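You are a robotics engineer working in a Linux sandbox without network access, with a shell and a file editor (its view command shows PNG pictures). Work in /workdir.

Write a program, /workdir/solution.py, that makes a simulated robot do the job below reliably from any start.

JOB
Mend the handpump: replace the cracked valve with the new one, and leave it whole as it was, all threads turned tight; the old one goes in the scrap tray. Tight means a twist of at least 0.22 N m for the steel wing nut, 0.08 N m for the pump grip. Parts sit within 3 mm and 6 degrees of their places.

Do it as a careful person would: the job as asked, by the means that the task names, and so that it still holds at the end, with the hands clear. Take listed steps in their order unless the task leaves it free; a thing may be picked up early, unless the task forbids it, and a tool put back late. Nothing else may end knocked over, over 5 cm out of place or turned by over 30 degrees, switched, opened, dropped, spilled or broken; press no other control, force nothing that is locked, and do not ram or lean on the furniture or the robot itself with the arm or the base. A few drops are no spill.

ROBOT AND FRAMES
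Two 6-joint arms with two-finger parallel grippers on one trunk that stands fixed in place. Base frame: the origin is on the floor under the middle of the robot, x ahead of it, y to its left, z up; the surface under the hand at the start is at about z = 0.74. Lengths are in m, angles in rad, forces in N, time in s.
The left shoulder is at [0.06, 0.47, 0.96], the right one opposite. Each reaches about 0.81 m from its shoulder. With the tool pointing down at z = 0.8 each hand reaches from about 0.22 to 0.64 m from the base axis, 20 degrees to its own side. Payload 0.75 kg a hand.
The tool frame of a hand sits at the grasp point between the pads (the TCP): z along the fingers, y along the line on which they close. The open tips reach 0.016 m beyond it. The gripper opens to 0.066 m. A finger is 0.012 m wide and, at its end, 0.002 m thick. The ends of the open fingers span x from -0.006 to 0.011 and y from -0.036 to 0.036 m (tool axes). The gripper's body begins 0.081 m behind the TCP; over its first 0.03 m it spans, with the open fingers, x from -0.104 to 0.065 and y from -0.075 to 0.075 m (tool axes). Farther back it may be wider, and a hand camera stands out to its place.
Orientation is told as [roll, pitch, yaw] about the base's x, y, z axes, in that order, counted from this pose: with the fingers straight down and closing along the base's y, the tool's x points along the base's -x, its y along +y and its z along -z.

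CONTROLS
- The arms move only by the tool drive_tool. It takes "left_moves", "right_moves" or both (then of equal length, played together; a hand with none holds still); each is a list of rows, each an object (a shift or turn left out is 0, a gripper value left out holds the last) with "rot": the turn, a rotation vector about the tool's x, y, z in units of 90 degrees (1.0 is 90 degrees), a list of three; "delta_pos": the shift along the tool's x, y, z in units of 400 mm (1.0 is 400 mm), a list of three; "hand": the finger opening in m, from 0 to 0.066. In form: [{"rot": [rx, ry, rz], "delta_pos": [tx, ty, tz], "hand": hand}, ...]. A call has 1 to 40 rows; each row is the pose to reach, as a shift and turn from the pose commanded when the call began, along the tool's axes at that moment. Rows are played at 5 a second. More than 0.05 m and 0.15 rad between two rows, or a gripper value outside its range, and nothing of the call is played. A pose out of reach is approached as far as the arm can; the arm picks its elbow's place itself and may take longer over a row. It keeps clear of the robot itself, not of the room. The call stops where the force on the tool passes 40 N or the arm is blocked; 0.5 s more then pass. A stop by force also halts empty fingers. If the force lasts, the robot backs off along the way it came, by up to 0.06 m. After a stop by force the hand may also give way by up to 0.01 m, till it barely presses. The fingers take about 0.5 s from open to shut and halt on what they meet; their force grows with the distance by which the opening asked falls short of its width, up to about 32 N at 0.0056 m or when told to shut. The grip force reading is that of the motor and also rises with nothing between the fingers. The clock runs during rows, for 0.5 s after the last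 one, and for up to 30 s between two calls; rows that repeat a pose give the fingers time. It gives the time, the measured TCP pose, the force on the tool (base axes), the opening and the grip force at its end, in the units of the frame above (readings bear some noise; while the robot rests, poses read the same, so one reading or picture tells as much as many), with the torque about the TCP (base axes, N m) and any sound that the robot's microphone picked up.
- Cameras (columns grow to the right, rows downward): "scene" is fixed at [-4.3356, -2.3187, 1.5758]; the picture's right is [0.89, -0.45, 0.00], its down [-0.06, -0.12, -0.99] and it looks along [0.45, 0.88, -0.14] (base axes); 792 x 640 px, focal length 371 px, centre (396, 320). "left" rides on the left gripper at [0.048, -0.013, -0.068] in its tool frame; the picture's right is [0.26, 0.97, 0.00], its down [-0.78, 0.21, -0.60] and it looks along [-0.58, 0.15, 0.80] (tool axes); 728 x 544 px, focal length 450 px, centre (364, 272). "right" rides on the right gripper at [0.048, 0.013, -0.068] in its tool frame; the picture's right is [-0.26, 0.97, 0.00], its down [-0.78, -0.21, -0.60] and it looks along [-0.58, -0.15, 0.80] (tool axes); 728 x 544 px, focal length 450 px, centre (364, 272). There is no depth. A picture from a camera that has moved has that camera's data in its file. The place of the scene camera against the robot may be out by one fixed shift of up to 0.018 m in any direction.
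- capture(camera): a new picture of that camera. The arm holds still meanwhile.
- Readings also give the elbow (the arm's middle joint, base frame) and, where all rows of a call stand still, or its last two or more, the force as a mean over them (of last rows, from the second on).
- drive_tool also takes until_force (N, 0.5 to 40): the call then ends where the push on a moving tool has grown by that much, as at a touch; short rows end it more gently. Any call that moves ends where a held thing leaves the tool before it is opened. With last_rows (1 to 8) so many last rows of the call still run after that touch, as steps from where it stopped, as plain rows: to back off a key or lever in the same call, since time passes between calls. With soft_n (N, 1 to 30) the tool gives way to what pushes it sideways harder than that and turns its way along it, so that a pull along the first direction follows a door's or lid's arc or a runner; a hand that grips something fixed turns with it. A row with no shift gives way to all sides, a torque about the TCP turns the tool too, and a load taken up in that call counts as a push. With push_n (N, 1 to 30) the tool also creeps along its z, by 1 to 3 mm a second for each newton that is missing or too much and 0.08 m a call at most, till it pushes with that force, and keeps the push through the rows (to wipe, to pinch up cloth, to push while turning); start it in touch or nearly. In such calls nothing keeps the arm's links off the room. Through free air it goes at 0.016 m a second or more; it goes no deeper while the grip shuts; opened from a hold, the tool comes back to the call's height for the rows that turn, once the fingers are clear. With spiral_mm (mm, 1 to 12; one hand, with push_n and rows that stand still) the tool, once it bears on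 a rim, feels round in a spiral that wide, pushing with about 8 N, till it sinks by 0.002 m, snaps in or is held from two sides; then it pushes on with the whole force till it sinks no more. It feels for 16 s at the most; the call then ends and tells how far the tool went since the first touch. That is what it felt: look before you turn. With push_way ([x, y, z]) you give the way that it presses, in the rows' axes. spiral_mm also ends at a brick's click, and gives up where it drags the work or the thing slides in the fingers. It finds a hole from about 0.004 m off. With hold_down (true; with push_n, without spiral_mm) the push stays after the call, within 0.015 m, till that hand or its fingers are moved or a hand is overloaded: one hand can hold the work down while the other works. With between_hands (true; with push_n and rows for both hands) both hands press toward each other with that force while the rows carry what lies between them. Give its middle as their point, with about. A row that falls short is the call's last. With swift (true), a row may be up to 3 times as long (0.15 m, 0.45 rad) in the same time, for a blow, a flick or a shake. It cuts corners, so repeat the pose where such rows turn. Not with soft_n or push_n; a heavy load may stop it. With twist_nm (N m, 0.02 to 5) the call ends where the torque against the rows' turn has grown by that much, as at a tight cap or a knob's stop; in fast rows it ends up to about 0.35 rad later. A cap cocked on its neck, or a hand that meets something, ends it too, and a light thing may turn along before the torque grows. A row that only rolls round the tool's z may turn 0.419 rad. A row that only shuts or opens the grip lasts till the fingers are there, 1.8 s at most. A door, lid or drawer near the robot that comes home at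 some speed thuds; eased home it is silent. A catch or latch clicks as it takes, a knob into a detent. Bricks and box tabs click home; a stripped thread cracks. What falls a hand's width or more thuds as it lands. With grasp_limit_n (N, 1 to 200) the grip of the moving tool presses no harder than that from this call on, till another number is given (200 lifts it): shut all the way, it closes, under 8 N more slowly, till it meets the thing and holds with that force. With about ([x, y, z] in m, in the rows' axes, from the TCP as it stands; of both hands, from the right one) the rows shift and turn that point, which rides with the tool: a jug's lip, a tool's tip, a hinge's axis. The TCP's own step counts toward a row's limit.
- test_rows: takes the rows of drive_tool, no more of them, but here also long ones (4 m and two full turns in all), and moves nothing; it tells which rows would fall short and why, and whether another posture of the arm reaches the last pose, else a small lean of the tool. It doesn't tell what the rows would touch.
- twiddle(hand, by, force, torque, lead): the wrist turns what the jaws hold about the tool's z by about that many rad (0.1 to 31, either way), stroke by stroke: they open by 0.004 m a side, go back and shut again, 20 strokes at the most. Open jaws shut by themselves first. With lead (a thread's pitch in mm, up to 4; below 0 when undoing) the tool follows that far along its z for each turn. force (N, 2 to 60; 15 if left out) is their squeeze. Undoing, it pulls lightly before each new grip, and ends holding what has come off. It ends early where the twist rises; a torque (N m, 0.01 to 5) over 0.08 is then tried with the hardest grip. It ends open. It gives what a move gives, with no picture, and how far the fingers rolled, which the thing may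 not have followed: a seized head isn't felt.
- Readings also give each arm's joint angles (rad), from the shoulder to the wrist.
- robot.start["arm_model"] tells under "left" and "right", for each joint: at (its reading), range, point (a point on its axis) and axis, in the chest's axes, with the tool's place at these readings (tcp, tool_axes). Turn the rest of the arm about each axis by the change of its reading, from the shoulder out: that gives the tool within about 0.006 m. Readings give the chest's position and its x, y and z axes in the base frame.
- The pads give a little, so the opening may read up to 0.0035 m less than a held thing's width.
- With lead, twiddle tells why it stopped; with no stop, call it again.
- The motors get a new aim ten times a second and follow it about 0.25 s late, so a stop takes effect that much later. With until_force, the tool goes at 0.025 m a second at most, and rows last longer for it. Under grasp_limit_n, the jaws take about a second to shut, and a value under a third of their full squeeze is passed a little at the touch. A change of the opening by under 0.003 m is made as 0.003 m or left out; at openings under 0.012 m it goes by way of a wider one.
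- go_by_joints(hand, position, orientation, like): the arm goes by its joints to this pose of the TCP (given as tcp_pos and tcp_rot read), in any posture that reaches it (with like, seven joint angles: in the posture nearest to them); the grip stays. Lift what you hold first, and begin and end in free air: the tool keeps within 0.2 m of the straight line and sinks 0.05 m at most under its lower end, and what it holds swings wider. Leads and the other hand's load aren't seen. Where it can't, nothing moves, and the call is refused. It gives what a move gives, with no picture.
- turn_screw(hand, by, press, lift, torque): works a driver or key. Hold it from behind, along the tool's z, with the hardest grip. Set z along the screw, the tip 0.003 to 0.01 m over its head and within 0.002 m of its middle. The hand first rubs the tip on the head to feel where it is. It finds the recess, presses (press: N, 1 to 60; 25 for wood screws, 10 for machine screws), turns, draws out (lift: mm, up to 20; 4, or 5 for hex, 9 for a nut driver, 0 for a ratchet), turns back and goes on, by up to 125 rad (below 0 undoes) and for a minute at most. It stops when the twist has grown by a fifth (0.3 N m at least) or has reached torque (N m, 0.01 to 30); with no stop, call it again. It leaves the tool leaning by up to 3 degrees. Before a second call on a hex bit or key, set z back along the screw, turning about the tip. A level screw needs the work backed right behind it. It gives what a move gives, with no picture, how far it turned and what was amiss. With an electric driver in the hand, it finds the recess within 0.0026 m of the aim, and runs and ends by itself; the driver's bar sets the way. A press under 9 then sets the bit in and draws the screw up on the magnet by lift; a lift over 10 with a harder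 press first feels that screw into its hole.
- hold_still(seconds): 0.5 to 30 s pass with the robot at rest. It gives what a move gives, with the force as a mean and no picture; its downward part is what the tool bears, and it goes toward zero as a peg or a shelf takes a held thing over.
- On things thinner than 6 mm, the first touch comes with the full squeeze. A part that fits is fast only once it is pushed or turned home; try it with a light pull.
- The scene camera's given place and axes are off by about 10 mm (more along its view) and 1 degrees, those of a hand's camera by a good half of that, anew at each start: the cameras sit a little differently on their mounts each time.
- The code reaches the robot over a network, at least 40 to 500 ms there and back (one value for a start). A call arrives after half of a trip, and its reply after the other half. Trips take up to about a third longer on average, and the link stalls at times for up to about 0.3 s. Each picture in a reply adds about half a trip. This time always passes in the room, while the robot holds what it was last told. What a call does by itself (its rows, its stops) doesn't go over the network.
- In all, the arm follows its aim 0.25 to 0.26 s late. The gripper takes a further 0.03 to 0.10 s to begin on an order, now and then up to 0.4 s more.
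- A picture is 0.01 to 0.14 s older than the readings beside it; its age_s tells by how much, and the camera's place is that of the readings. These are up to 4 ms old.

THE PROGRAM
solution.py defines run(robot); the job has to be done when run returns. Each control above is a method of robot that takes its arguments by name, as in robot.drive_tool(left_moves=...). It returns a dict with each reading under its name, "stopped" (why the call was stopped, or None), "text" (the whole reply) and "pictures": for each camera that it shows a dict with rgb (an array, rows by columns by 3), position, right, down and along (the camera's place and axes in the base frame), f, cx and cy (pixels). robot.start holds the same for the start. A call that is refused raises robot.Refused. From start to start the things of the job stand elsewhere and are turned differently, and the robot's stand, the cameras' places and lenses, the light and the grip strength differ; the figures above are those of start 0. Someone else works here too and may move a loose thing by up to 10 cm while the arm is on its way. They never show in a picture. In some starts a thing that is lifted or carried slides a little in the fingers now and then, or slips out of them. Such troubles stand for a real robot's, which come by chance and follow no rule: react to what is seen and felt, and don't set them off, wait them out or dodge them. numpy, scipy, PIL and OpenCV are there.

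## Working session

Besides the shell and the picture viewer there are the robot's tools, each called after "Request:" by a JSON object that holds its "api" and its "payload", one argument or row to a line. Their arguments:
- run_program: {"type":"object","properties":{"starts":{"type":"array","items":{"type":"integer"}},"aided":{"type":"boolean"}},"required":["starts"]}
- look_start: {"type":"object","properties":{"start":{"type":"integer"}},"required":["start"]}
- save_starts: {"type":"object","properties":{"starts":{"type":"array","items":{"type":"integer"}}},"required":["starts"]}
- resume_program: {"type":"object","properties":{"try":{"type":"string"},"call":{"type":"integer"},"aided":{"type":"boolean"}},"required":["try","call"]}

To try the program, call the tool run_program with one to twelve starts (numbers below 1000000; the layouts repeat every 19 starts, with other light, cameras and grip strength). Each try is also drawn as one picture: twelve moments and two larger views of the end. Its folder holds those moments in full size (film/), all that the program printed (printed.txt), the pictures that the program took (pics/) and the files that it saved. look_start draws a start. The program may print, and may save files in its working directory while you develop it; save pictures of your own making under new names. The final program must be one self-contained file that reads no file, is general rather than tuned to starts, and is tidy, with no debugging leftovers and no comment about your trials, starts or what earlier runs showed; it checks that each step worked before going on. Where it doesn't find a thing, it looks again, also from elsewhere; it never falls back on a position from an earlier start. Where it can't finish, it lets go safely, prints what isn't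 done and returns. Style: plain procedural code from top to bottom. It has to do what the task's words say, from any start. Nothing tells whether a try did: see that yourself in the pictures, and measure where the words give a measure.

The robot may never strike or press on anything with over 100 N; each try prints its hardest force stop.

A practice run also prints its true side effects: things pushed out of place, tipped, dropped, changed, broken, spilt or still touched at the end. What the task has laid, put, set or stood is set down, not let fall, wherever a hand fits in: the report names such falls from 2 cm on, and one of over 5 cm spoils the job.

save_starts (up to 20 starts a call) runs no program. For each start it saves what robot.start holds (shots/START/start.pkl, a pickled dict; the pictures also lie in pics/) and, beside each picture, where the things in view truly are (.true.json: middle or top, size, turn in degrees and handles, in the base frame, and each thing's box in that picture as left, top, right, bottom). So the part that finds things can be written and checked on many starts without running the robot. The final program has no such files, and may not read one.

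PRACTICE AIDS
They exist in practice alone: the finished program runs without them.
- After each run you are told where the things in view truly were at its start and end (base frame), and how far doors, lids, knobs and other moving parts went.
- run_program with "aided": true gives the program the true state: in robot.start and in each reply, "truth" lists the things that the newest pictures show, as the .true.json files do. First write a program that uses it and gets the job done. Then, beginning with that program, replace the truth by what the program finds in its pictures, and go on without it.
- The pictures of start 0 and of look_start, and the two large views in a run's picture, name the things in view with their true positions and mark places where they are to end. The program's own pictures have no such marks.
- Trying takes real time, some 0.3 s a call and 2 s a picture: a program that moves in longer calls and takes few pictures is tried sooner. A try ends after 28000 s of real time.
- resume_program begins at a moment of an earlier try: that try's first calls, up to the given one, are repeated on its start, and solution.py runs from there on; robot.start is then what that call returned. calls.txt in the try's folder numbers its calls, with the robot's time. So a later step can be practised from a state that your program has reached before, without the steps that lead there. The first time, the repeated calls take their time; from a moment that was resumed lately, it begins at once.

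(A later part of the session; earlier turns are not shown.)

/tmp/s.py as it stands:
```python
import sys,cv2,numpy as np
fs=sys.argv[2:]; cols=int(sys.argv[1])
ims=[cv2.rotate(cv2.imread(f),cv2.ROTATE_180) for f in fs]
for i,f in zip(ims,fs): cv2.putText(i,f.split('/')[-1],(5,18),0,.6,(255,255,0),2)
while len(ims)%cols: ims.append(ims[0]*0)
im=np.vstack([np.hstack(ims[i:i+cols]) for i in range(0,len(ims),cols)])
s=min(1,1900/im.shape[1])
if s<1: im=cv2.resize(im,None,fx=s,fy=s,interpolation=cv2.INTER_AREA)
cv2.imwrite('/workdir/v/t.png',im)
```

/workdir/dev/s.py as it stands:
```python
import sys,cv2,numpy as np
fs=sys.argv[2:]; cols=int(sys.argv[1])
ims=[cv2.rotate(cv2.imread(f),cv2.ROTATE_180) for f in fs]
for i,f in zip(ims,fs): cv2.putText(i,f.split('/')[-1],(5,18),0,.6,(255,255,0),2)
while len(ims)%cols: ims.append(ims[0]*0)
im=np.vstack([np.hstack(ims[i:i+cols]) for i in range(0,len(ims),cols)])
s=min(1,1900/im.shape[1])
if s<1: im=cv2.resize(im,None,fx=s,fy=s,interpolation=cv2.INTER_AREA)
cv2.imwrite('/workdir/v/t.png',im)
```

```bash
cd /workdir/dev; cat p00_head.py p10_math.py p20_solids.py p25_parts.py
```

```text
import cv2
import numpy as np
from scipy.optimize import least_squares
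from scipy.spatial.transform import Rotation

# ---------------------------------------------------------------- poses

UP = np.array([0.0, 0.0, 1.0])
FINGERS_DOWN = np.diag([-1.0, 1.0, -1.0])


def turn(vector):
    return cv2.Rodrigues(np.array(vector, float))[0]


def turn_vector(matrix):
    return Rotation.from_matrix(matrix).as_rotvec()


def pose(place=(0, 0, 0), axes=None):
    out = np.eye(4)
    out[:3, 3] = place
    if axes is not None:
        out[:3, :3] = axes
    return out


def inverse(frame):
    return pose(-frame[:3, :3].T @ frame[:3, 3], frame[:3, :3].T)


def apply(frame, points):
    return np.asarray(points, float) @ frame[:3, :3].T + frame[:3, 3]


def about(pivot, vector, shift=(0, 0, 0)):
    """The motion that turns round a pivot and then shifts."""
    axes = turn(vector)
    pivot = np.asarray(pivot, float)
    return pose(pivot - axes @ pivot + shift, axes)


def unit(vector):
    vector = np.asarray(vector, float)
    return vector / np.maximum(np.linalg.norm(vector, axis=-1, keepdims=True), 1e-12)


def wrap(angle, period=2 * np.pi):
    return (angle + period / 2) % period - period / 2


def heading(vector):
    return np.arctan2(vector[1], vector[0])


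def tilt_of(frame):
    return np.arccos(np.clip(frame[2, 2], -1, 1))


# ---------------------------------------------------------------- shapes and how they look

TINTS = {  # (blue minus red, green excess), both as shares of the brightness
    "blue": (0.30, 0.0), "wood": (-0.27, 0.02), "board": (-0.27, 0.02), "steel": (0.0, 0.0),
    "white": (-0.08, 0.0), "brass": (-0.36, 0.08), "red": (-0.45, -0.17),
    "leather": (-0.34, -0.03), "black": (-0.03, 0.0), "room": (-0.10, 0.02),
}
STUFFS = list(TINTS)
TINT_TABLE = np.array(list(TINTS.values()))


def frustum(low, high, stuff, frame=None, edges=True):
    """The convex solid between two level outlines (anticlockwise, corner for corner)."""
    low, high = np.array(low, float), np.array(high, float)
    low_next, high_next = np.roll(low, -1, axis=0), np.roll(high, -1, axis=0)
    out = unit(np.cross(low_next - low, high - low))
    return dict(normals=np.vstack([out, UP, -UP]), offsets=np.r_[(out * low).sum(1), high[0, 2], -low[0, 2]],
                starts=np.vstack([low, high, low]), ends=np.vstack([low_next, high_next, high]),
                stuff=STUFFS.index(stuff), frame=np.eye(4) if frame is None else frame, edges=edges)


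def prism(outline, low, high, stuff, frame=None, edges=True):
    return frustum([(x, y, low) for x, y in outline], [(x, y, high) for x, y in outline], stuff, frame, edges)


def block(low, high, stuff, frame=None, edges=True):
    outline = [(low[0], low[1]), (high[0], low[1]), (high[0], high[1]), (low[0], high[1])]
    return prism(outline, low[2], high[2], stuff, frame, edges)


def drum(start, end, radius, stuff, bore=0.0, edges=True):
    """A cylinder, or a tube, between two points."""
    start, end = np.array(start, float), np.array(end, float)
    z = unit(end - start)
    x = unit(np.cross([0.0, 1.0, 0.0] if abs(z[1]) < 0.9 else [1.0, 0.0, 0.0], z))
    return dict(radius=radius, bore=bore, length=np.linalg.norm(end - start), stuff=STUFFS.index(stuff),
                frame=pose(start, np.c_[x, np.cross(z, x), z]), edges=edges)


def post(y, low, high, radius, stuff, bore=0.0, edges=True):
    return drum((0, y, low), (0, y, high), radius, stuff, bore, edges)


def rounded(corners, radii):
    """An outline with its corners rounded off."""
    corners = np.array(corners, float)
    out = []
    for i, (corner, radius) in enumerate(zip(corners, np.broadcast_to(radii, len(corners)))):
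        back, on = unit(corners[i - 1] - corner), unit(corners[(i + 1) % len(corners)] - corner)
        half = np.arccos(back @ on) / 2
        centre = corner + unit(back + on) * radius / np.sin(half)
        first = heading(corner + back * radius / np.tan(half) - centre)
        for angle in first + np.linspace(0, np.pi - 2 * half, 4):
            out.append(centre + radius * np.array([np.cos(angle), np.sin(angle)]))
    return out


def moved(solids, frame, edges=True):
    """The same solids in another place; without edges they only hide what lies behind them."""
    return [dict(solid, frame=frame @ solid["frame"], edges=solid["edges"] and edges) for solid in solids]


def span_in_circle(origin, rays, radius):
    a = np.maximum(rays[:, 0] ** 2 + rays[:, 1] ** 2, 1e-12)
    b = rays[:, :2] @ origin[:2]
    root = b * b - a * (origin[:2] @ origin[:2] - radius ** 2)
    half = np.sqrt(np.maximum(root, 0))
    return np.where(root > 0, (-b - half) / a, np.inf), np.where(root > 0, (-b + half) / a, -np.inf)


def cast(solids, eye, rays):
    """For each ray from the eye: how far it goes, and which solid stops it (-1 for none)."""
    depth, index = np.full(len(rays), np.inf), np.full(len(rays), -1)
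    for i, solid in enumerate(solids):
        origin = apply(inverse(solid["frame"]), eye)
        local = rays @ solid["frame"][:3, :3]
        if "radius" in solid:
            along = np.where(np.abs(local[:, 2]) < 1e-9, 1e-9, local[:, 2])
            one, two = -origin[2] / along, (solid["length"] - origin[2]) / along
            enter, leave = span_in_circle(origin, local, solid["radius"])
            enter, leave = np.maximum(enter, np.minimum(one, two)), np.minimum(leave, np.maximum(one, two))
            if solid["bore"]:
                hole_in, hole_out = span_in_circle(origin, local, solid["bore"])
                enter = np.where((hole_in <= enter) & (enter < hole_out), hole_out, enter)
        else:
            rate = local @ solid["normals"].T
            reach = (solid["offsets"] - solid["normals"] @ origin) / np.where(np.abs(rate) < 1e-9, 1e-9, rate)
            enter = np.where(rate < 0, reach, -np.inf).max(1)
            leave = np.where(rate < 0, np.inf, reach).min(1)
        hit = (enter < leave) & (enter > 0) & (enter < depth)
        depth[hit], index[hit] = enter[hit], i
    return depth, index


def outline_points(solid, eye, pitch):
    """Points along a solid's edges and contours as seen from the eye, with their directions."""
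    origin = apply(inverse(solid["frame"]), eye)
    points, tangents = [], []
    if "radius" in solid:
        starts, ends = [], []
        for radius in (solid["radius"], solid["bore"]):
            if radius:
                angle = np.linspace(0, 2 * np.pi, max(12, int(2 * np.pi * radius / pitch)), endpoint=False)
                ring = np.c_[np.cos(angle), np.sin(angle), 0 * angle]
                for z in (0.0, solid["length"]):
                    points.append(radius * ring + z * UP)
                    tangents.append(np.cross(UP, ring))
        away = np.hypot(origin[0], origin[1])
        if away > solid["radius"]:
            for angle in heading(origin) + np.array([-1, 1]) * np.arccos(solid["radius"] / away):
                starts.append(solid["radius"] * np.array([np.cos(angle), np.sin(angle), 0]))
                ends.append(starts[-1] + solid["length"] * UP)
    else:
        starts, ends = solid["starts"], solid["ends"]
    for start, end in zip(starts, ends):
        count = max(1, int(np.linalg.norm(end - start) / pitch))
        points.append(start + (np.arange(count)[:, None] + 0.5) / count * (end - start))
        tangents.append(np.tile(unit(end - start), (count, 1)))
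    return apply(solid["frame"], np.vstack(points)), np.vstack(tangents) @ solid["frame"][:3, :3].T


# ---------------------------------------------------------------- the parts
# The pump's frame: origin on the bench under the barrel, z up, the spout towards -x.

ROD_Y = 0.06
ROD_TOP = 0.174
COVER_TOP = 0.162
BENCH = [block((-1.5, -1.5, -0.02), (1.5, 1.5, 0), "wood", edges=False)]
BASE = [
    block((-0.0595, -0.0995, 0), (0.0595, 0.0995, 0.016), "board"),
    block((-0.0107, -0.1214, 0), (0.0107, 0.1214, 0.004), "steel"),
    prism(rounded([(0.0469, 0), (0.015, 0.0774), (-0.015, 0.0774), (-0.0469, 0), (-0.015, -0.0774),
                   (0.015, -0.0774)], [0.045, 0.009, 0.009] * 2), 0.016, 0.035, "blue"),
    drum((0.03, 0, 0.025), (0.095, 0, 0.025), 0.008, "brass", edges=False),
    post(ROD_Y, 0.035, ROD_TOP, 0.0037, "steel"),
    post(-ROD_Y, 0.035, ROD_TOP, 0.0037, "steel"),
]
BARREL = [post(0, 0.035, 0.125, 0.029, "white")]
HEAD = [
    post(0, 0.118, 0.153, 0.0338, "blue"),
    post(ROD_Y, 0.129, 0.153, 0.0108, "blue"),
    post(-ROD_Y, 0.129, 0.153, 0.0108, "blue"),
    block((-0.005, -ROD_Y, 0.129), (0.005, ROD_Y, 0.153), "blue"),
    drum((-0.062, 0, 0.139), (-0.03, 0, 0.139), 0.0088, "blue"),
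    drum((-0.062, 0, 0.139), (-0.074, 0, 0.127), 0.0088, "blue"),
]
COVER = [
    block((-0.0219, -0.074, 0.153), (0.0219, 0.074, COVER_TOP), "blue"),
    prism([(0.0338, -0.013), (0.0338, 0.013), (0.0219, 0.026), (-0.0219, 0.026), (-0.0338, 0.013),
           (-0.0338, -0.013), (-0.0219, -0.026), (0.0219, -0.026)], 0.153, COVER_TOP, "blue"),
    post(0, COVER_TOP, 0.174, 0.0107, "brass"),
]
PLUNGER = [
    post(0, COVER_TOP, 0.2, 0.0047, "steel"),
    post(0, 0.192, 0.21, 0.0087, "brass"),
    drum((-0.0425, 0, 0.214), (0.0425, 0, 0.214), 0.0108, "red"),
]
STACK = BARREL + HEAD + COVER + PLUNGER

# A wing nut's frame: origin in the middle of its underside, the wings along y.
WING_PLANE = pose(axes=np.array([[0.0, 0, 1], [1, 0, 0], [0, 1, 0]]))
WING = np.array([(0.0075, 0.004), (0.018, 0.007), (0.021, 0.015), (0.02, 0.0205), (0.012, 0.0215)])
NUT = [post(0, 0, 0.012, 0.0088, "steel"), prism(WING, -0.0018, 0.0018, "steel", WING_PLANE),
       prism(WING[::-1] * [-1, 1], -0.0018, 0.0018, "steel", WING_PLANE)]


FINGER_END = 0.0165
TIPS = np.array([0.003, 0.0, FINGER_END])


def finger_piece(gap, side, near, far, edges=True):
    """The stretch of a finger between two distances from its end, in the tool's frame."""
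    def section(back):
        xs = (-0.0019 - 0.36 * back, 0.008 + 0.199 * back)
        ys = sorted([side * (gap / 2 + 0.1 * back), side * (gap / 2 + 0.0017 + 0.448 * back)])
        return [(xs[i], ys[j], FINGER_END - back) for i, j in ((0, 0), (1, 0), (1, 1), (0, 1))]

    return frustum(section(far), section(near), "black", edges=edges)


def fingers(gap):
    """Both fingers as the hand's camera sees them."""
    solids = []
    for side in (-1, 1):
        solids += [finger_piece(gap, side, 0.0, 0.052), finger_piece(gap, side, 0.052, 0.09, edges=False),
                   drum((0.015, side * (gap / 2 + 0.005), -0.056), (0.015, side * (gap / 2 + 0.032), -0.056),
                        0.019, "black", edges=False)]
    return solids
```

```bash
cd /workdir/dev; cat p30_fit.py p40_arm.py
```

```text
# ---------------------------------------------------------------- fitting shapes to a picture

def prepare(picture):
    """A picture with the layers that the edge search works on."""
    rgb = np.asarray(picture["rgb"], np.float32)
    soft = cv2.GaussianBlur(rgb, (0, 0), 1.0)
    total = soft.sum(2) + 24
    tint = np.dstack([(soft[..., 2] - soft[..., 0]) / total,
                      (soft[..., 1] - (soft[..., 0] + soft[..., 2]) / 2) / total, np.log(total)])
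    return dict(rgb=cv2.GaussianBlur(rgb, (0, 0), 0.6), tint=tint, f=float(picture["f"]),
                centre=np.array([picture["cx"], picture["cy"]], float) - 0.5,
                size=np.array(rgb.shape[1::-1]))


def project(view, camera, points):
    local = apply(inverse(camera), points)
    return view["centre"] + view["f"] * local[..., :2] / np.maximum(local[..., 2:], 1e-4)


def rays_through(view, camera, pixels):
    pixels = np.asarray(pixels, float).reshape(-1, 2)
    return unit(np.c_[(pixels - view["centre"]) / view["f"], np.ones(len(pixels))]) @ camera[:3, :3].T


def stuff_along(solids, eye, rays):
    """The stuff that each ray meets first, with its distance."""
    depth, index = cast(solids, eye, rays)
    return np.array([solid["stuff"] for solid in solids] + [STUFFS.index("room")])[index], depth


def visible_edges(view, solids, camera, spacing):
    """Edge points in view that part two different stuffs."""
    eye = camera[:3, 3]
    found = [outline_points(solid, eye, spacing * max(np.linalg.norm(solid["frame"][:3, 3] - eye), 0.05) / view["f"])
             for solid in solids if solid["edges"]]
    points, tangents = np.vstack([f[0] for f in found]), np.vstack([f[1] for f in found])
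    pixels = project(view, camera, points)
    along = project(view, camera, points + 1e-4 * tangents) - pixels
    keep = ((pixels > 4) & (pixels < view["size"] - 5)).all(1) & ((points - eye) @ camera[:3, 2] > 0.02)
    points, pixels, along = points[keep], pixels[keep], unit(along[keep])
    distance = np.linalg.norm(points - eye, axis=1)
    keep = cast(solids, eye, unit(points - eye))[0] > distance - 0.0008
    points, pixels, normals = points[keep], pixels[keep], along[keep][:, ::-1] * [1, -1]
    beside = np.vstack([pixels + step * normals for step in (-2.5, -0.6, 0.6, 2.5)])
    stuffs = stuff_along(solids, eye, rays_through(view, camera, beside))[0].reshape(4, -1)
    keep = (stuffs[0] == stuffs[1]) & (stuffs[2] == stuffs[3]) & (stuffs[1] != stuffs[2])
    return points[keep], pixels[keep], normals[keep], stuffs[1, keep], stuffs[2, keep]


def profiles(layer, pixels, normals, steps):
    """A layer's values across each edge point, averaged a little along the edge."""
    total = 0
    for aside in (-1.5, 0.0, 1.5):
        spots = (pixels + aside * normals[:, ::-1] * [1, -1])[:, None] + steps[None, :, None] * normals[:, None]
        total = total + cv2.remap(layer, spots.astype(np.float32), None, cv2.INTER_LINEAR,
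                                  borderMode=cv2.BORDER_REPLICATE)
    return total / 3


def search_edges(view, pixels, normals, before, after, reach):
    """How far along its normal each edge lies in the picture, and how clear it is (0 to 1)."""
    steps = np.arange(-reach - 2, reach + 2.1, 1.0)
    tint = profiles(view["tint"], pixels, normals, steps)
    change = tint[:, 4:] - tint[:, :-4]
    wanted = TINT_TABLE[after] - TINT_TABLE[before]
    size = np.linalg.norm(wanted, axis=1, keepdims=True)
    by_tint = (change[..., :2] * unit(wanted)[:, None]).sum(2) / np.maximum(0.6 * size, 0.05)
    by_light = np.abs(change[..., 2]) / 0.35
    score = np.where(size > 0.14, by_tint, 0.6 * by_light + 0.5 * np.clip(by_tint, -1, 1) * (size > 0.04))
    darker = 1.0 * (before == STUFFS.index("black")) - (after == STUFFS.index("black"))
    score = np.where(darker[:, None] != 0, darker[:, None] * change[..., 2] / 0.6, score)
    peak = np.ones(score.shape, bool)
    peak[:, 1:-1] = (score[:, 1:-1] >= score[:, :-2]) & (score[:, 1:-1] >= score[:, 2:])
    rank = np.minimum(score, 1.0) * peak * (1 - 0.5 * np.abs(steps[2:-2]) / (reach + 1))
    best = rank.argmax(1)
    offset, clear = steps[2:-2][best], np.clip(score[np.arange(len(best)), best], 0, 1)
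    fine = np.arange(-3.0, 3.1, 0.5)
    colour = profiles(view["rgb"], pixels + offset[:, None] * normals, normals, fine)
    slope = ((colour[:, 2:] - colour[:, :-2]) ** 2).sum(2) ** 2 + 1e-6
    offset = offset + (slope * fine[1:-1]).sum(1) / slope.sum(1)
    return offset, np.where(clear > 0.25, clear, 0.0)


def fit(view, solids, camera, pivot, spread, reaches=(10, 5, 3), behind=(), spacing=5.0):
    """Move the solids till their edges lie on the picture's.

    The solids and the camera are given in one frame. The solids may turn round the pivot and
    shift, by about `spread` (three turns, three shifts); those in `behind` stay where they are.
    Returns the motion, the share of edge points that match, their number and the covariance.
    """
    pivot = np.asarray(pivot, float)
    prior = 1 / np.asarray(spread, float) ** 2
    state, share, count, information = np.zeros(6), 0.0, 0, np.diag(prior)
    fixed = moved(behind, np.eye(4), edges=False)
    for reach in reaches:
        motion = about(pivot, state[:3], state[3:])
        points, pixels, normals, before, after = visible_edges(
            view, moved(solids, motion) + fixed, camera, spacing * (1.6 if reach > 6 else 1.0))
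        if len(points) < 8:
            return motion, 0.0, 0, np.diag(1 / prior)
        offset, clear = search_edges(view, pixels, normals, before, after, reach)
        goal = (pixels * normals).sum(1) + offset
        points = apply(inverse(motion), points)
        for width in np.maximum(reach * np.array([1.0, 0.7, 0.5, 0.35, 0.25, 0.2]), 0.7):
            now = apply(about(pivot, state[:3], state[3:]), points)
            local = apply(inverse(camera), now)
            miss = goal - (project(view, camera, now) * normals).sum(1)
            rate = view["f"] / local[:, 2:] * np.c_[normals, -(normals * local[:, :2]).sum(1) / local[:, 2]]
            rate = rate @ camera[:3, :3].T
            jacobian = np.c_[np.cross(now - pivot - state[3:], rate), rate]
            weight = clear / (1 + (miss / width) ** 2) ** 2 / max(width, 1.5) ** 2
            information = (jacobian.T * weight) @ jacobian + np.diag(prior)
            state = state + np.linalg.solve(information, jacobian.T @ (weight * miss) - prior * state)
        good = (clear > 0) & (np.abs(miss) < 1.5)
        share, count = good.mean(), int(good.sum())
    return about(pivot, state[:3], state[3:]), share, count, np.linalg.inv(information)


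# ---------------------------------------------------------------- the arms
# Poses of the hands are in the pump's frame. Each arm keeps what turns its readings into such
# poses: the offsets of its joints, the place of its base and the place of its camera on the hand.

UPPER_ARM = np.array([0.05955, 0.0, 0.3])
FOREARM, HAND_LENGTH = 0.3, 0.2
WRIST_TO_TOOL = np.array([[0.0, 0, 1], [0, 1, 0], [-1, 0, 0]])
JOINT_LOW = np.array([-3.0, -1.7, 0.36, -2.95, -1.75, -2.95])
JOINT_HIGH = np.array([3.0, 1.17, 2.95, 2.95, 2.12, 2.95])
OPEN = 0.066


class Trouble(Exception):
    """A step that could not be done."""


def new_arm(robot, side):
    left = 1 if side == "left" else -1
    arm = dict(robot=robot, side=side, shoulder=np.array([0.06, 0.47 * left, 0.96]),
               signs=np.array([-left, 1, 1, -left, 1, -left]), offsets=np.zeros(6), base=np.eye(4),
               sightings=[], way=np.zeros(6), load=0.0, grip=OPEN, held=None)
    read(arm, robot.start)
    picture = robot.start["pictures"][side]
    left_handed, _, right_handed = np.linalg.svd(np.array([picture[k] for k in ("right", "down", "along")]).T)
    arm["mount"] = inverse(chain(arm, arm["joints"])[0]) @ pose(picture["position"], left_handed @ right_handed)
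    anchor(arm)
    return arm


def chain(arm, joints):
    """The tool's pose for these joint angles, with a point on each joint's axis and its direction."""
    q = joints * arm["signs"]
    upper = turn([0, 0, q[0]]) @ turn([0, q[1], 0])
    fore = upper @ turn([0, q[2] - np.pi / 2, 0]) @ turn([q[3], 0, 0])
    hand = fore @ turn([0, q[4], 0]) @ turn([q[5], 0, 0])
    elbow = arm["shoulder"] + upper @ UPPER_ARM
    wrist = elbow + FOREARM * fore[:, 0]
    points = np.array([arm["shoulder"], arm["shoulder"], elbow, wrist, wrist, wrist])
    axes = np.array([UP, upper[:, 1], upper[:, 1], fore[:, 0], fore[:, 1], hand[:, 0]]) * arm["signs"][:, None]
    return pose(wrist + HAND_LENGTH * hand[:, 0], hand @ WRIST_TO_TOOL), points, axes


def jacobian_of(arm, joints):
    tool, points, axes = chain(arm, joints)
    return np.vstack([np.cross(axes, tool[:3, 3] - points).T, axes.T])


def hand_at(arm, joints=None):
    """Where the hand truly is."""
    return arm["base"] @ chain(arm, (arm["joints"] if joints is None else joints) + arm["offsets"])[0]


def joints_for(arm, hand):
    """The joint readings that put the hand at this pose, or None if it is out of reach."""
    tool = inverse(arm["base"]) @ hand
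    wrist = tool[:3, 3] - HAND_LENGTH * tool[:3, 2] - arm["shoulder"]
    reach, upper, bend = np.linalg.norm(wrist), np.linalg.norm(UPPER_ARM), np.arctan2(UPPER_ARM[0], UPPER_ARM[2])
    if not 0.1 < reach < upper + FOREARM:
        return None
    lift = np.arccos(wrist[2] / reach) - np.arccos((upper ** 2 + reach ** 2 - FOREARM ** 2) / (2 * upper * reach)) - bend
    fold = np.pi - np.arccos((upper ** 2 + FOREARM ** 2 - reach ** 2) / (2 * upper * FOREARM)) + bend
    rest = (turn([0, 0, heading(wrist)]) @ turn([0, lift + fold - np.pi / 2, 0])).T @ tool[:3, :3] @ WRIST_TO_TOOL.T
    joints = np.array([heading(wrist), lift, fold, np.arctan2(rest[1, 0], -rest[2, 0]),
                       np.arccos(np.clip(rest[0, 0], -1, 1)), np.arctan2(rest[0, 1], rest[0, 2])])
    joints = joints * arm["signs"] - arm["offsets"]
    return joints if (joints > JOINT_LOW).all() and (joints < JOINT_HIGH).all() and joints[4] > 0.2 else None


def read(arm, reply):
    """Take in a reply; the tool's pose refines the rounded joint angles."""
    side = arm["side"]
    joints = np.delete(np.array(reply[side + "_joint angles"], float), 2)
    tool = chain(arm, joints)[0]
    axes = Rotation.from_euler("xyz", reply[side + "_tcp_rot"]).as_matrix() @ FINGERS_DOWN
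    weights = np.array([4.0, 4, 4, 1, 1, 1])
    miss = weights * np.r_[reply[side + "_tcp_pos"] - tool[:3, 3], turn_vector(axes @ tool[:3, :3].T)]
    rates = weights[:, None] * jacobian_of(arm, joints)
    arm["joints"] = joints + np.linalg.solve(rates.T @ rates + np.eye(6), rates.T @ miss)
    arm["gap"] = reply[side + "_finger_gap"]
    arm["force"] = np.array(reply[side + "_ft_force"], float)
    arm["torque"] = np.array(reply[side + "_wrist_torque"], float)
    arm["reply"] = reply  #dev


def lag_of(arm, joints, way):
    """How far the command must lead the joints, against their weight and their friction."""
    tool, points, axes = chain(arm, joints)
    lever = lambda place: (np.cross(place - points, -UP) * axes).sum(1)
    weight = lever(points[3] + 0.08 * tool[:3, 2]) + arm["load"] * lever(tool[:3, 3])
    weight[1] += 0.4 * lever(points[2])[1]
    friction = np.array([0.3, 0.22 + 0.8 * abs(weight[1]), 0.38, 0.17, 0.12, 0.38])
    return np.radians(way * friction - np.array([0, 2.15, 1.9, 4.0, 4.5, 0]) * weight)


def anchor(arm):
    """Command the pose that the arm is in, so that the commanded pose is known."""
    arm["way"] = np.zeros(6)
    arm["aim"] = np.clip(arm["joints"] + lag_of(arm, arm["joints"], arm["way"]), JOINT_LOW - 0.05, JOINT_HIGH + 0.05)
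    tool = chain(arm, arm["aim"])[0]
    read(arm, arm["robot"].go_by_joints(
        hand=arm["side"], position=tool[:3, 3].tolist(), like=np.insert(arm["aim"], 2, 0.0).tolist(),
        orientation=Rotation.from_matrix(tool[:3, :3] @ FINGERS_DOWN).as_euler("xyz").tolist()))


def send(arm, aims, grip=None, **options):
    """Play commanded joint angles as rows. Tells whether all of them were played."""
    arm["grip"] = arm["grip"] if grip is None else float(grip)
    steps = [arm["aim"]]
    for aim in aims:
        shift, angle = apart(chain(arm, steps[-1])[0], chain(arm, aim)[0])
        longest = 0.415 if np.array_equal(aim[:5], steps[-1][:5]) else 0.143
        steps += list(np.linspace(steps[-1], aim, 2 + int(max(shift / 0.046, angle / longest)))[1:])
    for first in range(1, len(steps), 40):
        start = inverse(chain(arm, arm["aim"])[0])
        rows = []
        for arm["aim"] in steps[first:first + 40]:
            step = start @ chain(arm, arm["aim"])[0]
            rows.append(dict(delta_pos=(step[:3, 3] / 0.4).tolist(),
                             rot=(turn_vector(step[:3, :3]) / (np.pi / 2)).tolist(), hand=arm["grip"]))
        reply = arm["robot"].drive_tool(**{arm["side"] + "_moves": rows}, **options)
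        read(arm, reply)
        trace(arm, len(rows))  #dev
        if reply["stopped"] or "out of reach" in reply["text"]:
            anchor(arm)
            return False
    return True


def follow(arm, path, lead=None):
    """The commands that take the joints along a path."""
    aims, last = [], arm.get("goal", arm["joints"])
    for joints in path:
        moving = np.abs(joints - last) > 2e-4
        arm["way"] = np.where(moving, np.sign(joints - last), arm["way"])
        aims.append(joints + lag_of(arm, joints, arm["way"]) + (0 if lead is None else lead))
        last = joints
    return aims


def between(start, end, share):
    return pose(start[:3, 3] + share * (end[:3, 3] - start[:3, 3]),
                turn(share * turn_vector(end[:3, :3] @ start[:3, :3].T)) @ start[:3, :3])


def apart(one, other):
    """The distance and the angle between two poses."""
    return np.linalg.norm(one[:3, 3] - other[:3, 3]), np.linalg.norm(turn_vector(one[:3, :3] @ other[:3, :3].T))


def reach_for(arm, hand):
    joints = joints_for(arm, hand)
    if joints is None:
        raise Trouble(f"the {arm['side']} arm cannot reach {np.round(hand[:3, 3], 3)}")
    return joints


def eased(count):
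    share = np.arange(1, count + 1) / count
    return share - np.sin(2 * np.pi * share) / (4 * np.pi)


def travel(arm, hand, pace=1.0):
    """Go through free air, joint by joint."""
    start, end = arm["joints"], reach_for(arm, hand)
    marks = [hand_at(arm, start + share * (end - start)) for share in np.linspace(0, 1, 9)]
    shift, angle = 8 * np.max([apart(a, b) for a, b in zip(marks, marks[1:])], axis=0)
    count = int(np.ceil(max(shift / 0.024, angle / 0.08, np.abs(end - start).max() / 0.14) / pace)) + 1
    return send(arm, follow(arm, [start + share * (end - start) for share in eased(count)]))


def glide(arm, hand, step=0.01):
    """Go in a straight line."""
    start = hand_at(arm)
    shift, angle = apart(start, hand)
    count = int(np.ceil(max(shift / step, angle / min(6 * step, 0.08)))) + 1
    return send(arm, follow(arm, [reach_for(arm, between(start, hand, share)) for share in eased(count)]))


def nudge(arm, goal):
    """One correction towards the goal's joint angles, allowing for the slack of a joint that reverses."""
    miss = goal - arm["joints"]
    way = np.where(np.abs(miss) > 0.0008, np.sign(miss), arm["way"])
    slack = lag_of(arm, goal, way) - lag_of(arm, goal, arm["way"])
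    arm["way"] = way
    return send(arm, [arm["aim"] + np.clip(np.where(np.abs(miss) > 0.0008, 0.8 * miss, 0) + 0.6 * slack, -0.02, 0.02)])


def settle(arm, hand, within=0.001, tries=10):
    """Correct the hand's pose till it is this near. Tells whether it is."""
    goal = reach_for(arm, hand)
    for _ in range(tries):
        shift, angle = apart(hand_at(arm), hand)
        if shift < within and angle < 8 * within:
            return True
        nudge(arm, goal)
    return apart(hand_at(arm), hand)[0] < within


def set_grip(arm, gap, rows=2, **options):
    return send(arm, [arm["aim"]] * rows, gap, **options)


def tool_axes(azimuth, lean, spin=0.0):
    """Fingers down, then leaning towards the azimuth; at no spin they close across that way."""
    return turn([0, 0, azimuth]) @ turn([0, -lean, 0]) @ turn([0, 0, spin]) @ FINGERS_DOWN


def tips_at(place, axes):
    """The hand's pose that has the middle of the fingertips at a place."""
    return pose(np.asarray(place) - axes @ TIPS, axes)


def bearing(arm, place):
    """The azimuth from the arm's shoulder to a place."""
    return heading(np.asarray(place)[:2] - apply(arm["base"], arm["shoulder"])[:2])
```

```bash
cd /workdir/dev; cat p45_paths.py p50_calib.py dev_hooks.py x1.py
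```

```text
# ---------------------------------------------------------------- keeping clear of things

def hand_solids(arm, gap):
    """What the hand takes up, in the tool's frame."""
    side = np.sign(arm["mount"][1, 3])
    solids = [block((-0.029, -0.076, -0.105), (0.027, 0.076, -0.081), "black"),
              block((0.02, 0.013 * side - 0.012, -0.088), (0.065, 0.013 * side + 0.012, -0.065), "black"),
              block((-0.104, -0.023, -0.135), (-0.055, 0.023, -0.09), "black"),
              block((-0.055, -0.02, -0.14), (0.025, 0.02, -0.1), "black"),
              drum((0, 0, -0.22), (0, 0, -0.14), 0.044, "black")]
    for way in (-1, 1):
        ys = sorted([way * (gap / 2 + 0.004), way * (gap / 2 + 0.03)])
        solids += [finger_piece(gap, way, 0.0, 0.062), block((-0.029, ys[0], -0.081), (0.03, ys[1], -0.0455), "black")]
    return solids


def skin(solids, pitch=0.006):
    """Points all over the solids."""
    points = []
    for solid in solids:
        if "radius" in solid:
            angle = np.linspace(0, 2 * np.pi, 6 + int(2 * np.pi * solid["radius"] / pitch), endpoint=False)
            low = solid["radius"] * np.c_[np.cos(angle), np.sin(angle), 0 * angle]
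            high = low + solid["length"] * UP
        else:
            starts, ends = np.split(solid["starts"], 3), np.split(solid["ends"], 3)
            counts = 1 + (np.linalg.norm(ends[0] - starts[0], axis=1) / pitch).astype(int)
            low, high = (np.vstack([np.linspace(a, b, n, endpoint=False) for a, b, n in zip(starts[i], ends[i], counts)])
                         for i in (0, 1))
        middle = high.mean(0)
        layers = [np.linspace(low, high, 2 + int(np.linalg.norm(high[0] - low[0]) / pitch)),
                  np.linspace(middle + 0 * high, high, 1 + int(np.linalg.norm(high - middle, axis=1).min() / pitch),
                              endpoint=False)]
        points.append(apply(solid["frame"], np.vstack([layer.reshape(-1, 3) for layer in layers])))
    return np.vstack(points)


def distance_to(solids, points):
    """About how far the nearest of the points is from the solids (below zero inside one)."""
    least = 1.0
    for solid in solids if len(points) else []:
        local = apply(inverse(solid["frame"]), points)
        if "radius" in solid:
            away = np.maximum(np.hypot(local[:, 0], local[:, 1]) - solid["radius"],
                              np.maximum(-local[:, 2], local[:, 2] - solid["length"]))
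        else:
            away = (solid["normals"] @ local.T - solid["offsets"][:, None]).max(0)
        least = min(least, away.min())
    return least


def clearance_test(arm, gap, without=()):
    """A function that tells how much room the hand and its load have at given joint angles."""
    things = arm["things"]
    cloud = np.vstack([apply(thing["at"], thing["skin"]) for name, thing in things.items()
                       if thing["at"] is not None and name not in without])
    solids = hand_solids(arm, gap)
    if arm["held"]:
        solids += moved(things[arm["held"]]["solids"], arm["in_hand"])
    corners = skin(solids, 0.05)

    def room(joints):
        hand = hand_at(arm, joints)
        local = apply(inverse(hand), cloud)
        near = ((local > corners.min(0) - 0.03) & (local < corners.max(0) + 0.03)).all(1)
        lowest = apply(hand, corners)[:, 2]
        return min(0.03, distance_to(solids, local[near]), lowest[corners[:, 2] < -0.04].min(), lowest.min() + 0.015)

    return room


def raised(arm, hand, height):
    """Joint angles for the pose at another height, drawn in towards the shoulder as far as need be."""
    inward = -np.array([np.cos(bearing(arm, hand[:3, 3])), np.sin(bearing(arm, hand[:3, 3])), 0])
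    for back in np.arange(0, 0.2, 0.01):
        joints = joints_for(arm, pose((height - hand[2, 3]) * UP + back * inward) @ hand)
        if joints is not None:
            return joints
    return None


def rows_between(arm, start, end, pace):
    """A smooth run of joint angles from one posture to another."""
    marks = [hand_at(arm, start + share * (end - start)) for share in np.linspace(0, 1, 5)]
    shift, angle = 4 * np.max([apart(a, b) for a, b in zip(marks, marks[1:])], axis=0)
    count = int(np.ceil(max(shift / 0.03, angle / 0.105, np.abs(end - start).max() / 0.16) / pace))
    return [start + share * (end - start) for share in eased(count)] if np.abs(end - start).max() > 1e-4 else []


def route(arm, goal, pace=1.0):
    """The way to a posture: straight if there is room, else up, across and down."""
    start, room = arm["joints"], clearance_test(arm, max(arm["gap"], 0.0 if arm["held"] else arm["grip"]))
    ends = hand_at(arm, start), hand_at(arm, goal)
    rooms = room(start), room(goal)
    top, best = max(end[2, 3] for end in ends), (-np.inf, None)
    for height in [None] + list(top + np.array([0.0, 0.03, 0.06, 0.1, 0.15, 0.2, 0.26])):
        marks = [start] + ([] if height is None else [raised(arm, end, height) for end in ends]) + [goal]
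        if any(mark is None for mark in marks):
            continue
        path = [row for a, b in zip(marks, marks[1:]) for row in rows_between(arm, a, b, pace)]
        worst = 1.0
        for joints in [a + share * (b - a) for a, b in zip([start] + path, path) for share in (0.5, 1.0)]:
            hand = hand_at(arm, joints)
            needed = min([0.02] + [there - 0.003 + 0.12 * apart(hand, end)[0] for there, end in zip(rooms, ends)])
            worst = min(worst, room(joints) - needed)
            if worst < min(best[0], 0):
                break
        if worst >= 0:
            return path
        best = max(best, (worst, path), key=lambda option: option[0])
    note("tight route", best[0], rooms)  #dev
    if best[0] < -0.012:
        raise Trouble(f"no free way for the {arm['side']} arm")
    return best[1]


def go(arm, hand, pace=1.0):
    """Go to a pose, round whatever stands in the way."""
    path = route(arm, reach_for(arm, hand), pace)
    return send(arm, follow(arm, path))


def ease_of(arm, joints):
    """Above zero where the joints keep well within their ranges."""
    return min((joints - JOINT_LOW - [0, 0, 0.12, 0, 0, 0]).min(), (JOINT_HIGH - joints).min(), joints[4] - 0.3)


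def best_of(arm, options, gap, without=(), wanted=0.012):
    """Of options (cost, poses), the one whose poses are all in reach with the most room. None if none is."""
    room, best = clearance_test(arm, gap, without), (-np.inf, None)
    for option in sorted(options, key=lambda option: option[0]):
        if -option[0] <= best[0]:
            break
        postures = [joints_for(arm, hand) for hand in option[1]]
        if any(joints is None or ease_of(arm, joints) < 0 for joints in postures):
            continue
        least = min(room(joints) for joints in postures)
        score = -option[0] - 100 * max(wanted - least, 0) - 2 * max(0.15 - min(ease_of(arm, q) for q in postures), 0)
        if least > 0.001 and score > best[0]:
            best = (score, option)
    return best[1]


# ---------------------------------------------------------------- looking, and learning the arms' errors

def look(arm):
    """A new picture from the hand's camera, with where that camera and the fingers are."""
    view = prepare(arm["robot"].capture(camera=arm["side"])["pictures"][arm["side"]])
    view.update(joints=arm["joints"], gap=arm["gap"])
    keep(arm, view)  #dev
    return view


def camera_of(arm, view):
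    return hand_at(arm, view["joints"]) @ arm["mount"]


def fingers_in(arm, view, camera):
    return moved(fingers(view["gap"]), camera @ inverse(arm["mount"]), edges=False)


def learn_mount(arm, views):
    """Find the camera's place on the hand from the fingers in its pictures."""
    nominal, results = arm["mount"], []
    for view in views:
        for start in [nominal] + [mount for mount, _ in results]:
            motion, share, count, _ = fit(view, fingers(view["gap"]), start, start[:3, 3], [0.01] * 3 + [0.006] * 3,
                                          reaches=(60, 30, 12, 5, 3))
            note("mount", share, count, (inverse(motion) @ start - nominal)[:3, 3] * 1000)  #dev
            if share > 0.8 and count > 100:
                results.append((inverse(motion) @ start, count))
                break
    if results:
        arm["mount"] = pose(np.mean([mount[:3, 3] for mount, _ in results], axis=0),
                            Rotation.from_matrix([mount[:3, :3] for mount, _ in results]).mean().as_matrix())
    return len(results)


def blue_of(view):
    return view["tint"][..., 0] > 0.08


def aim_by_blue(view, solids, camera, hiding):
    """Turn the camera so that the model's blue covers the picture's."""
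    cell, margin = 8, 14
    columns, rows = view["size"] // cell
    grid = np.dstack(np.meshgrid(np.arange(-margin, columns + margin), np.arange(-margin, rows + margin)))
    rays = rays_through(view, camera, (grid + 0.5) * cell)
    model = stuff_along(solids, camera[:3, 3], rays)[0].reshape(grid.shape[:2]) == STUFFS.index("blue")
    free = cast(hiding, camera[:3, 3], rays)[1].reshape(grid.shape[:2])[margin:-margin, margin:-margin] < 0
    seen = cv2.resize(blue_of(view).astype(np.float32), (int(columns), int(rows)), interpolation=cv2.INTER_AREA)
    score = cv2.matchTemplate(model.astype(np.float32), ((2 * seen - 1) * free).astype(np.float32), cv2.TM_CCORR)
    shift = (np.array(np.unravel_index(score.argmax(), score.shape))[::-1] - margin) * cell
    rays = rays_through(view, camera, [view["centre"], view["centre"] + shift])
    return pose(camera[:3, 3], turn(np.cross(*rays)) @ camera[:3, :3])


def sight_pump(arm, view, solids, rough=False, hiding=()):
    """Fit the pump in a picture and, if it fits, learn the arm's errors from it."""
    camera = camera_of(arm, view)
    if rough:
        camera = aim_by_blue(view, solids, camera, fingers_in(arm, view, camera))
    motion, share, count, covariance = fit(
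        view, solids + BENCH, camera, camera[:3, 3], [0.1] * 3 + [0.02] * 3,
        (24, 16, 8, 4, 3) if rough else (8, 4, 3), fingers_in(arm, view, camera) + list(hiding))
    camera = inverse(motion) @ camera
    note("sight", round(share, 2), count, "off", (camera - camera_of(arm, view))[:3, 3] * 1000, np.degrees(apart(camera, camera_of(arm, view))[1]).round(2))  #dev
    if share < 0.6 or count < 120:
        return False
    _, points, axes = chain(arm, view["joints"])
    place = apply(inverse(arm["base"]), camera[:3, 3])
    rates = np.vstack([arm["base"][:3, :3] @ axes.T, arm["base"][:3, :3] @ np.cross(axes, place - points).T])
    covariance = 2 * covariance + 0.0005 ** 2 * rates @ rates.T + np.diag([0.0005 ** 2] * 3 + [0.0001 ** 2] * 3)
    arm["sightings"].append((view["joints"], camera, np.linalg.inv(np.linalg.cholesky(covariance))))
    learn_errors(arm)
    return True


def learn_errors(arm):
    """Fit the joints' offsets and the base's place to all sightings of the pump."""
    first = arm.setdefault("first_base", arm["base"])
    mount = arm.setdefault("first_mount", arm["mount"])
    pivot = apply(first, arm["shoulder"])
    spread = np.r_[np.radians([1, 0.6, 0.6, 4, 2, 4]), np.radians([0.5, 0.5, 10]), 0.1, 0.1, 0.01,
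                   np.radians([0.1] * 3), [0.0002] * 3]

    def install(values):
        values = values * spread
        arm["offsets"] = values[:6]
        arm["base"] = about(pivot, values[6:9], values[9:12]) @ first
        arm["mount"] = about((0, 0, 0), values[12:15], values[15:]) @ mount

    def misses(values):
        install(values)
        out = [values]
        for joints, camera, weight in arm["sightings"]:
            model = hand_at(arm, joints) @ arm["mount"]
            miss = weight @ np.r_[turn_vector(model[:3, :3] @ camera[:3, :3].T), (model - camera)[:3, 3]]
            out.append(miss / (1 + miss @ miss / 25) ** 0.25)
        return np.concatenate(out)

    arm["errors"] = least_squares(misses, arm.get("errors", np.zeros(len(spread))), max_nfev=12, xtol=1e-4).x
    install(arm["errors"])


def watching(arm, target, axes, distance):
    """The hand's pose that has the target in the middle of its picture."""
    return pose(target - axes @ (arm["mount"][:3, 3] + distance * arm["mount"][:3, 2]), axes)


import pickle, time
np.set_printoptions(precision=2, suppress=True, linewidth=220)
_LOG = open("log.txt", "w")
_N = [0, 0]
def note(*a):
    print(*a, file=_LOG, flush=True)
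def trace(arm, n):
    r = arm["reply"]; h = hand_at(arm)
    extra = [l for l in r["text"].split("\n") if not l.startswith(("left_", "right_", "chest", "time", "stops so far", "left joints", "right joints"))]
    note(f"   . {arm['side'][0]} t={r['time_s']} n={n} p={h[:3,3]*1000} gap={arm['gap']*1000:.1f} F={arm['force']} T={arm['torque']} lag={np.degrees(arm['aim']-arm['joints'])}", r["stopped"] or "", extra or "")
def keep(arm, view):
    _N[0] += 1
    view["n"] = _N[0]
    pickle.dump({**{k: v for k, v in arm.items() if k not in ("robot", "reply", "sightings")}, "time": arm["reply"]["time_s"]}, open(f"view{_N[0]:03d}.pkl", "wb"))
    note(f"picture {_N[0]} {arm['side']} t={arm['reply']['time_s']}")
def save_arm(arm, name):
    pickle.dump({k: v for k, v in arm.items() if k not in ("robot", "reply")}, open(name, "wb"))
def load_arm(robot, name):
    arm = pickle.load(open(name, "rb")); arm["robot"] = robot
    read(arm, robot.hold_still(seconds=0.5))
    return arm
def truth(arm, names=None, cam=None):
    r = arm["robot"].capture(camera=cam or arm["side"])
    _N[0] += 1
    pickle.dump({**{k: v for k, v in arm.items() if k not in ("robot", "reply", "sightings")}, "time": arm["reply"]["time_s"]}, open(f"view{_N[0]:03d}.pkl", "wb"))
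    note(f"picture {_N[0]} (truth)")
    for t in r.get("truth", []):
        if names is None or any(n in t["name"] for n in names):
            note("      TRUTH", t["name"], t["centre"], "yaw", t["yaw"], "tilt", t["tilt"], t["foot_top_z"], t["size"])
    return r.get("truth", [])
def calib(robot):
    L=new_arm(robot,'left'); R=new_arm(robot,'right')
    travel(R,pose([.28,-.42,1.1],tool_axes(0,0)))
    Y=[t for t in robot.start['truth'] if t['name']=='pump barrel'][0]['centre'][1]
    travel(L,pose([.33,.3,1.06],tool_axes(-.3,-.25)))
    v=[look(L)]; set_grip(L,.04); v.append(look(L)); set_grip(L,OPEN)
    learn_mount(L,v)
    L['base']=pose([-.49,-Y,-.74])
    b=bearing(L,[0,0])
    for k,(az,lean,spin,d) in enumerate([(0,.1,0,.3),(.6,.1,0,.27),(.6,.75,0,.24),(-.45,.75,0,.24),(-.3,.1,0,.26),(0,.0,-1.0,.25),(0,.1,1.2,.26),(0,0,0,.25)]):
        h=watching(L,np.array([0,0,.12]),tool_axes(b+az,lean,spin),d)
        if joints_for(L,h) is None: note('skip',k); continue
        travel(L,h); sight_pump(L,look(L),BASE+STACK,rough=k<4)
    note('offsets',np.degrees(L['offsets']),L['errors'])
    return L,R
def run(robot):
    L,R=calib(robot)
    save_arm(L,'L.pkl'); save_arm(R,'R.pkl')
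    b=bearing(L,[0,.06])
    for z in (.26,.23,.22):
        h=pose([0,.06,z],tool_axes(0,0)); (travel if z==.26 else glide)(L,h); note('settle',settle(L,h,.0006))
    sight_pump(L,look(L),BASE+STACK)
```

Request:
{"api": "resume_program", "payload": {
  "try": "017_start4",
  "call": 220,
  "aided": true
}}

```text
start 4: the program crashed; ended at 393 s after 15 calls; force stops 0; side effects: none; picture: runs/018_start4/film.png
truly, at the start (base frame, m): new valve middle [0.296, 0.049, 0.751], turned 68.0 degrees; pump barrel middle [0.49, 0.3, 0.82], turned -90.0 degrees; spout head middle [0.467, 0.3, 0.875], turned -90.0 degrees; pump cover middle [0.49, 0.3, 0.903], turned -90.0 degrees; steel wing nut middle [0.49, 0.36, 0.913], turned -90.0 degrees; steel wing nut middle [0.49, 0.24, 0.913], turned -90.0 degrees; pump grip middle [0.49, 0.3, 0.948], turned -90.0 degrees
truly, at the end (base frame, m): new valve middle [0.296, 0.049, 0.751], turned 68.0 degrees; valve cage middle [0.288, 0.46, 0.754], turned -40.0 degrees; pump barrel middle [0.511, 0.521, 0.785], turned -70.0 degrees; spout head middle [0.49, 0.512, 0.84], turned -68.0 degrees; pump cover middle [0.508, 0.519, 0.868], turned -73.0 degrees; steel wing nut middle [0.359, 0.399, 0.751], turned 0.0 degrees; steel wing nut middle [0.37, 0.316, 0.751], turned 158.0 degrees; pump grip middle [0.507, 0.518, 0.896], turned -70.0 degrees; crusher crank middle [0.539, -0.512, 0.773], turned -2.0 degrees
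Traceback (most recent call last):
  File "solution.py", line 890, in run
    go(L,watching(L,np.array([-.2,.16,.02]),tool_axes(0,.3),.16))
    ~~^^^^^^^^^^^^^^^^^^^^^^^^^^^^^^^^^^^^^^^^^^^^^^^^^^^^^^^^^^^
  File "solution.py", line 703, in go
    path = route(arm, reach_for(arm, hand), pace)
                      ~~~~~~~~~^^^^^^^^^^^
  File "solution.py", line 520, in reach_for
    raise Trouble(f"the {arm['side']} arm cannot reach {np.round(hand[:3, 3], 3)}")
<run_path>.Trouble: the left arm cannot reach [-0.27  0.15  0.07]
```

```bash
cd /workdir/runs/018_start4; cat log.txt; cat calls.txt | tail -20; ls pics; cd pics; python /workdir/dev/s.py 2 $(ls *left.png | tail -4)
```

```text
(np.float64(0.0504745308019011), [array([[-0.64,  0.77,  0.  ,  0.  ],
       [ 0.77,  0.64,  0.  , -0.  ],
       [ 0.  ,  0.  , -1.  ,  0.07],
       [ 0.  ,  0.  ,  0.  ,  1.  ]]), array([[-0.64,  0.77,  0.  ,  0.  ],
       [ 0.77,  0.64,  0.  , -0.  ],
       [ 0.  ,  0.  , -1.  ,  0.12],
       [ 0.  ,  0.  ,  0.  ,  1.  ]])]) 0.15906596183776855
   . l t=370.9 n=1 p=[-23.2  -16.24 192.31] gap=61.9 F=[ 2.  -0.6  0.7] T=[ 0.01 -0.03 -0.01] lag=[ 0.   -1.27 -0.42  0.07  0.07 -0.01]  
   . l t=374.5 n=14 p=[  2.21  -1.84 124.38] gap=61.9 F=[0.  0.1 1. ] T=[ 0.06  0.   -0.03] lag=[ 0.33 -0.26 -0.16 -0.05 -0.17  0.17]  
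3.2078661918640137
picture 1 (truth)
      TRUTH new valve [0.296, 0.049, 0.751] yaw 68.0 tilt 0 [0.74, 0.763] [0.041, 0.041, 0.023]
      TRUTH valve cage [0.49, 0.3, 0.794] yaw -90.0 tilt 0 [0.78, 0.809] [0.048, 0.048, 0.029]
   . l t=377.2 n=8 p=[ 2.44 -2.51 73.32] gap=61.9 F=[ 1.1 -0.3  2. ] T=[ 0.01  0.08 -0.1 ] lag=[ 0.29 -0.47  0.    0.22 -0.18  0.33]  
   . l t=379.0 n=2 p=[ 2.29 -2.65 73.11] gap=47.3 F=[-0.1  1.1  4.4] T=[-0.08  0.07 -0.02] lag=[ 0.26 -0.49 -0.01  0.24 -0.17  0.25]  
picture 2 (truth)
      TRUTH new valve [0.296, 0.049, 0.751] yaw 68.0 tilt 0 [0.74, 0.763] [0.041, 0.041, 0.023]
      TRUTH valve cage [0.49, 0.3, 0.795] yaw -90.0 tilt 0 [0.78, 0.809] [0.048, 0.048, 0.029]
   . l t=382.2 n=10 p=[ -0.38  -2.64 120.04] gap=47.3 F=[-0.2  0.3 -3.2] T=[-0.03 -0.06  0.02] lag=[ 0.25 -1.97 -1.15 -0.06  0.05 -0.33]  
picture 3 (truth)
      TRUTH new valve [0.296, 0.049, 0.751] yaw 68.0 tilt 0 [0.74, 0.763] [0.041, 0.041, 0.023]
      TRUTH valve cage [0.488, 0.3, 0.842] yaw -90.0 tilt 0 [0.827, 0.857] [0.048, 0.048, 0.029]
      TRUTH cracked valve [0.49, 0.3, 0.786] yaw -90.0 tilt 0 [0.775, 0.798] [0.041, 0.041, 0.023]
(np.float64(0.0022954425010388137), [array([[-1.  ,  0.  ,  0.  , -0.2 ],
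       [ 0.  ,  1.  ,  0.  ,  0.16],
       [ 0.  ,  0.  , -1.  ,  0.03],
       [ 0.  ,  0.  ,  0.  ,  1.  ]]), array([[-1.  ,  0.  ,  0.  , -0.2 ],
       [ 0.  ,  1.  ,  0.  ,  0.16],
       [ 0.  ,  0.  , -1.  ,  0.08],
       [ 0.  ,  0.  ,  0.  ,  1.  ]])])
tight route -0.00044875971619961173 (np.float64(0.011234609486352753), 0.03)
   . l t=387.5 n=19 p=[-198.61  158.83   81.18] gap=47.3 F=[0.4 0.1 0. ] T=[ 0.02  0.01 -0.07] lag=[ 0.06 -0.2  -0.29  0.05  0.18  0.04]  
   . l t=389.8 n=8 p=[-198.06  159.41   32.86] gap=47.3 F=[-1.1  0.5  9.1] T=[-0.08  0.11 -0.02] lag=[-0.39 -0.04  0.1   0.   -0.43  0.27]  
   . l t=391.1 n=2 p=[-197.44  159.44   32.14] gap=62.2 F=[ 0.4 -1.3  1.3] T=[ 0.01  0.05 -0.03] lag=[-0.26 -0.22  0.11 -0.34 -0.09  0.44]  
   . l t=392.6 n=4 p=[-198.09  160.77   81.95] gap=62.2 F=[ 0.1  0.3 -2.8] T=[-0.02 -0.08  0.  ] lag=[-0.2  -0.88 -1.01 -0.    0.37 -0.21]  
picture 4 (truth)
      TRUTH new valve [0.296, 0.049, 0.751] yaw 68.0 tilt 0 [0.74, 0.763] [0.041, 0.041, 0.023]
      TRUTH valve cage [0.288, 0.46, 0.754] yaw -40.0 tilt 0 [0.74, 0.769] [0.048, 0.048, 0.029]
216 361.8 s capture
217 364.2 s drive_tool
218 364.4 s capture
219 367.3 s drive_tool
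220 367.4 s capture
221 368.7 s hold_still
222 369.7 s go_by_joints
223 370.9 s drive_tool
224 374.5 s drive_tool
225 374.8 s capture
226 377.2 s drive_tool
227 379.0 s drive_tool
228 379.2 s capture
229 382.2 s drive_tool
230 382.4 s capture
231 387.5 s drive_tool
232 389.8 s drive_tool
233 391.1 s drive_tool
234 392.6 s drive_tool
235 392.8 s capture
266_left.json
266_left.png
271_left.json
271_left.png
274_left.json
274_left.png
276_left.json
276_left.png
282_left.json
282_left.png
```

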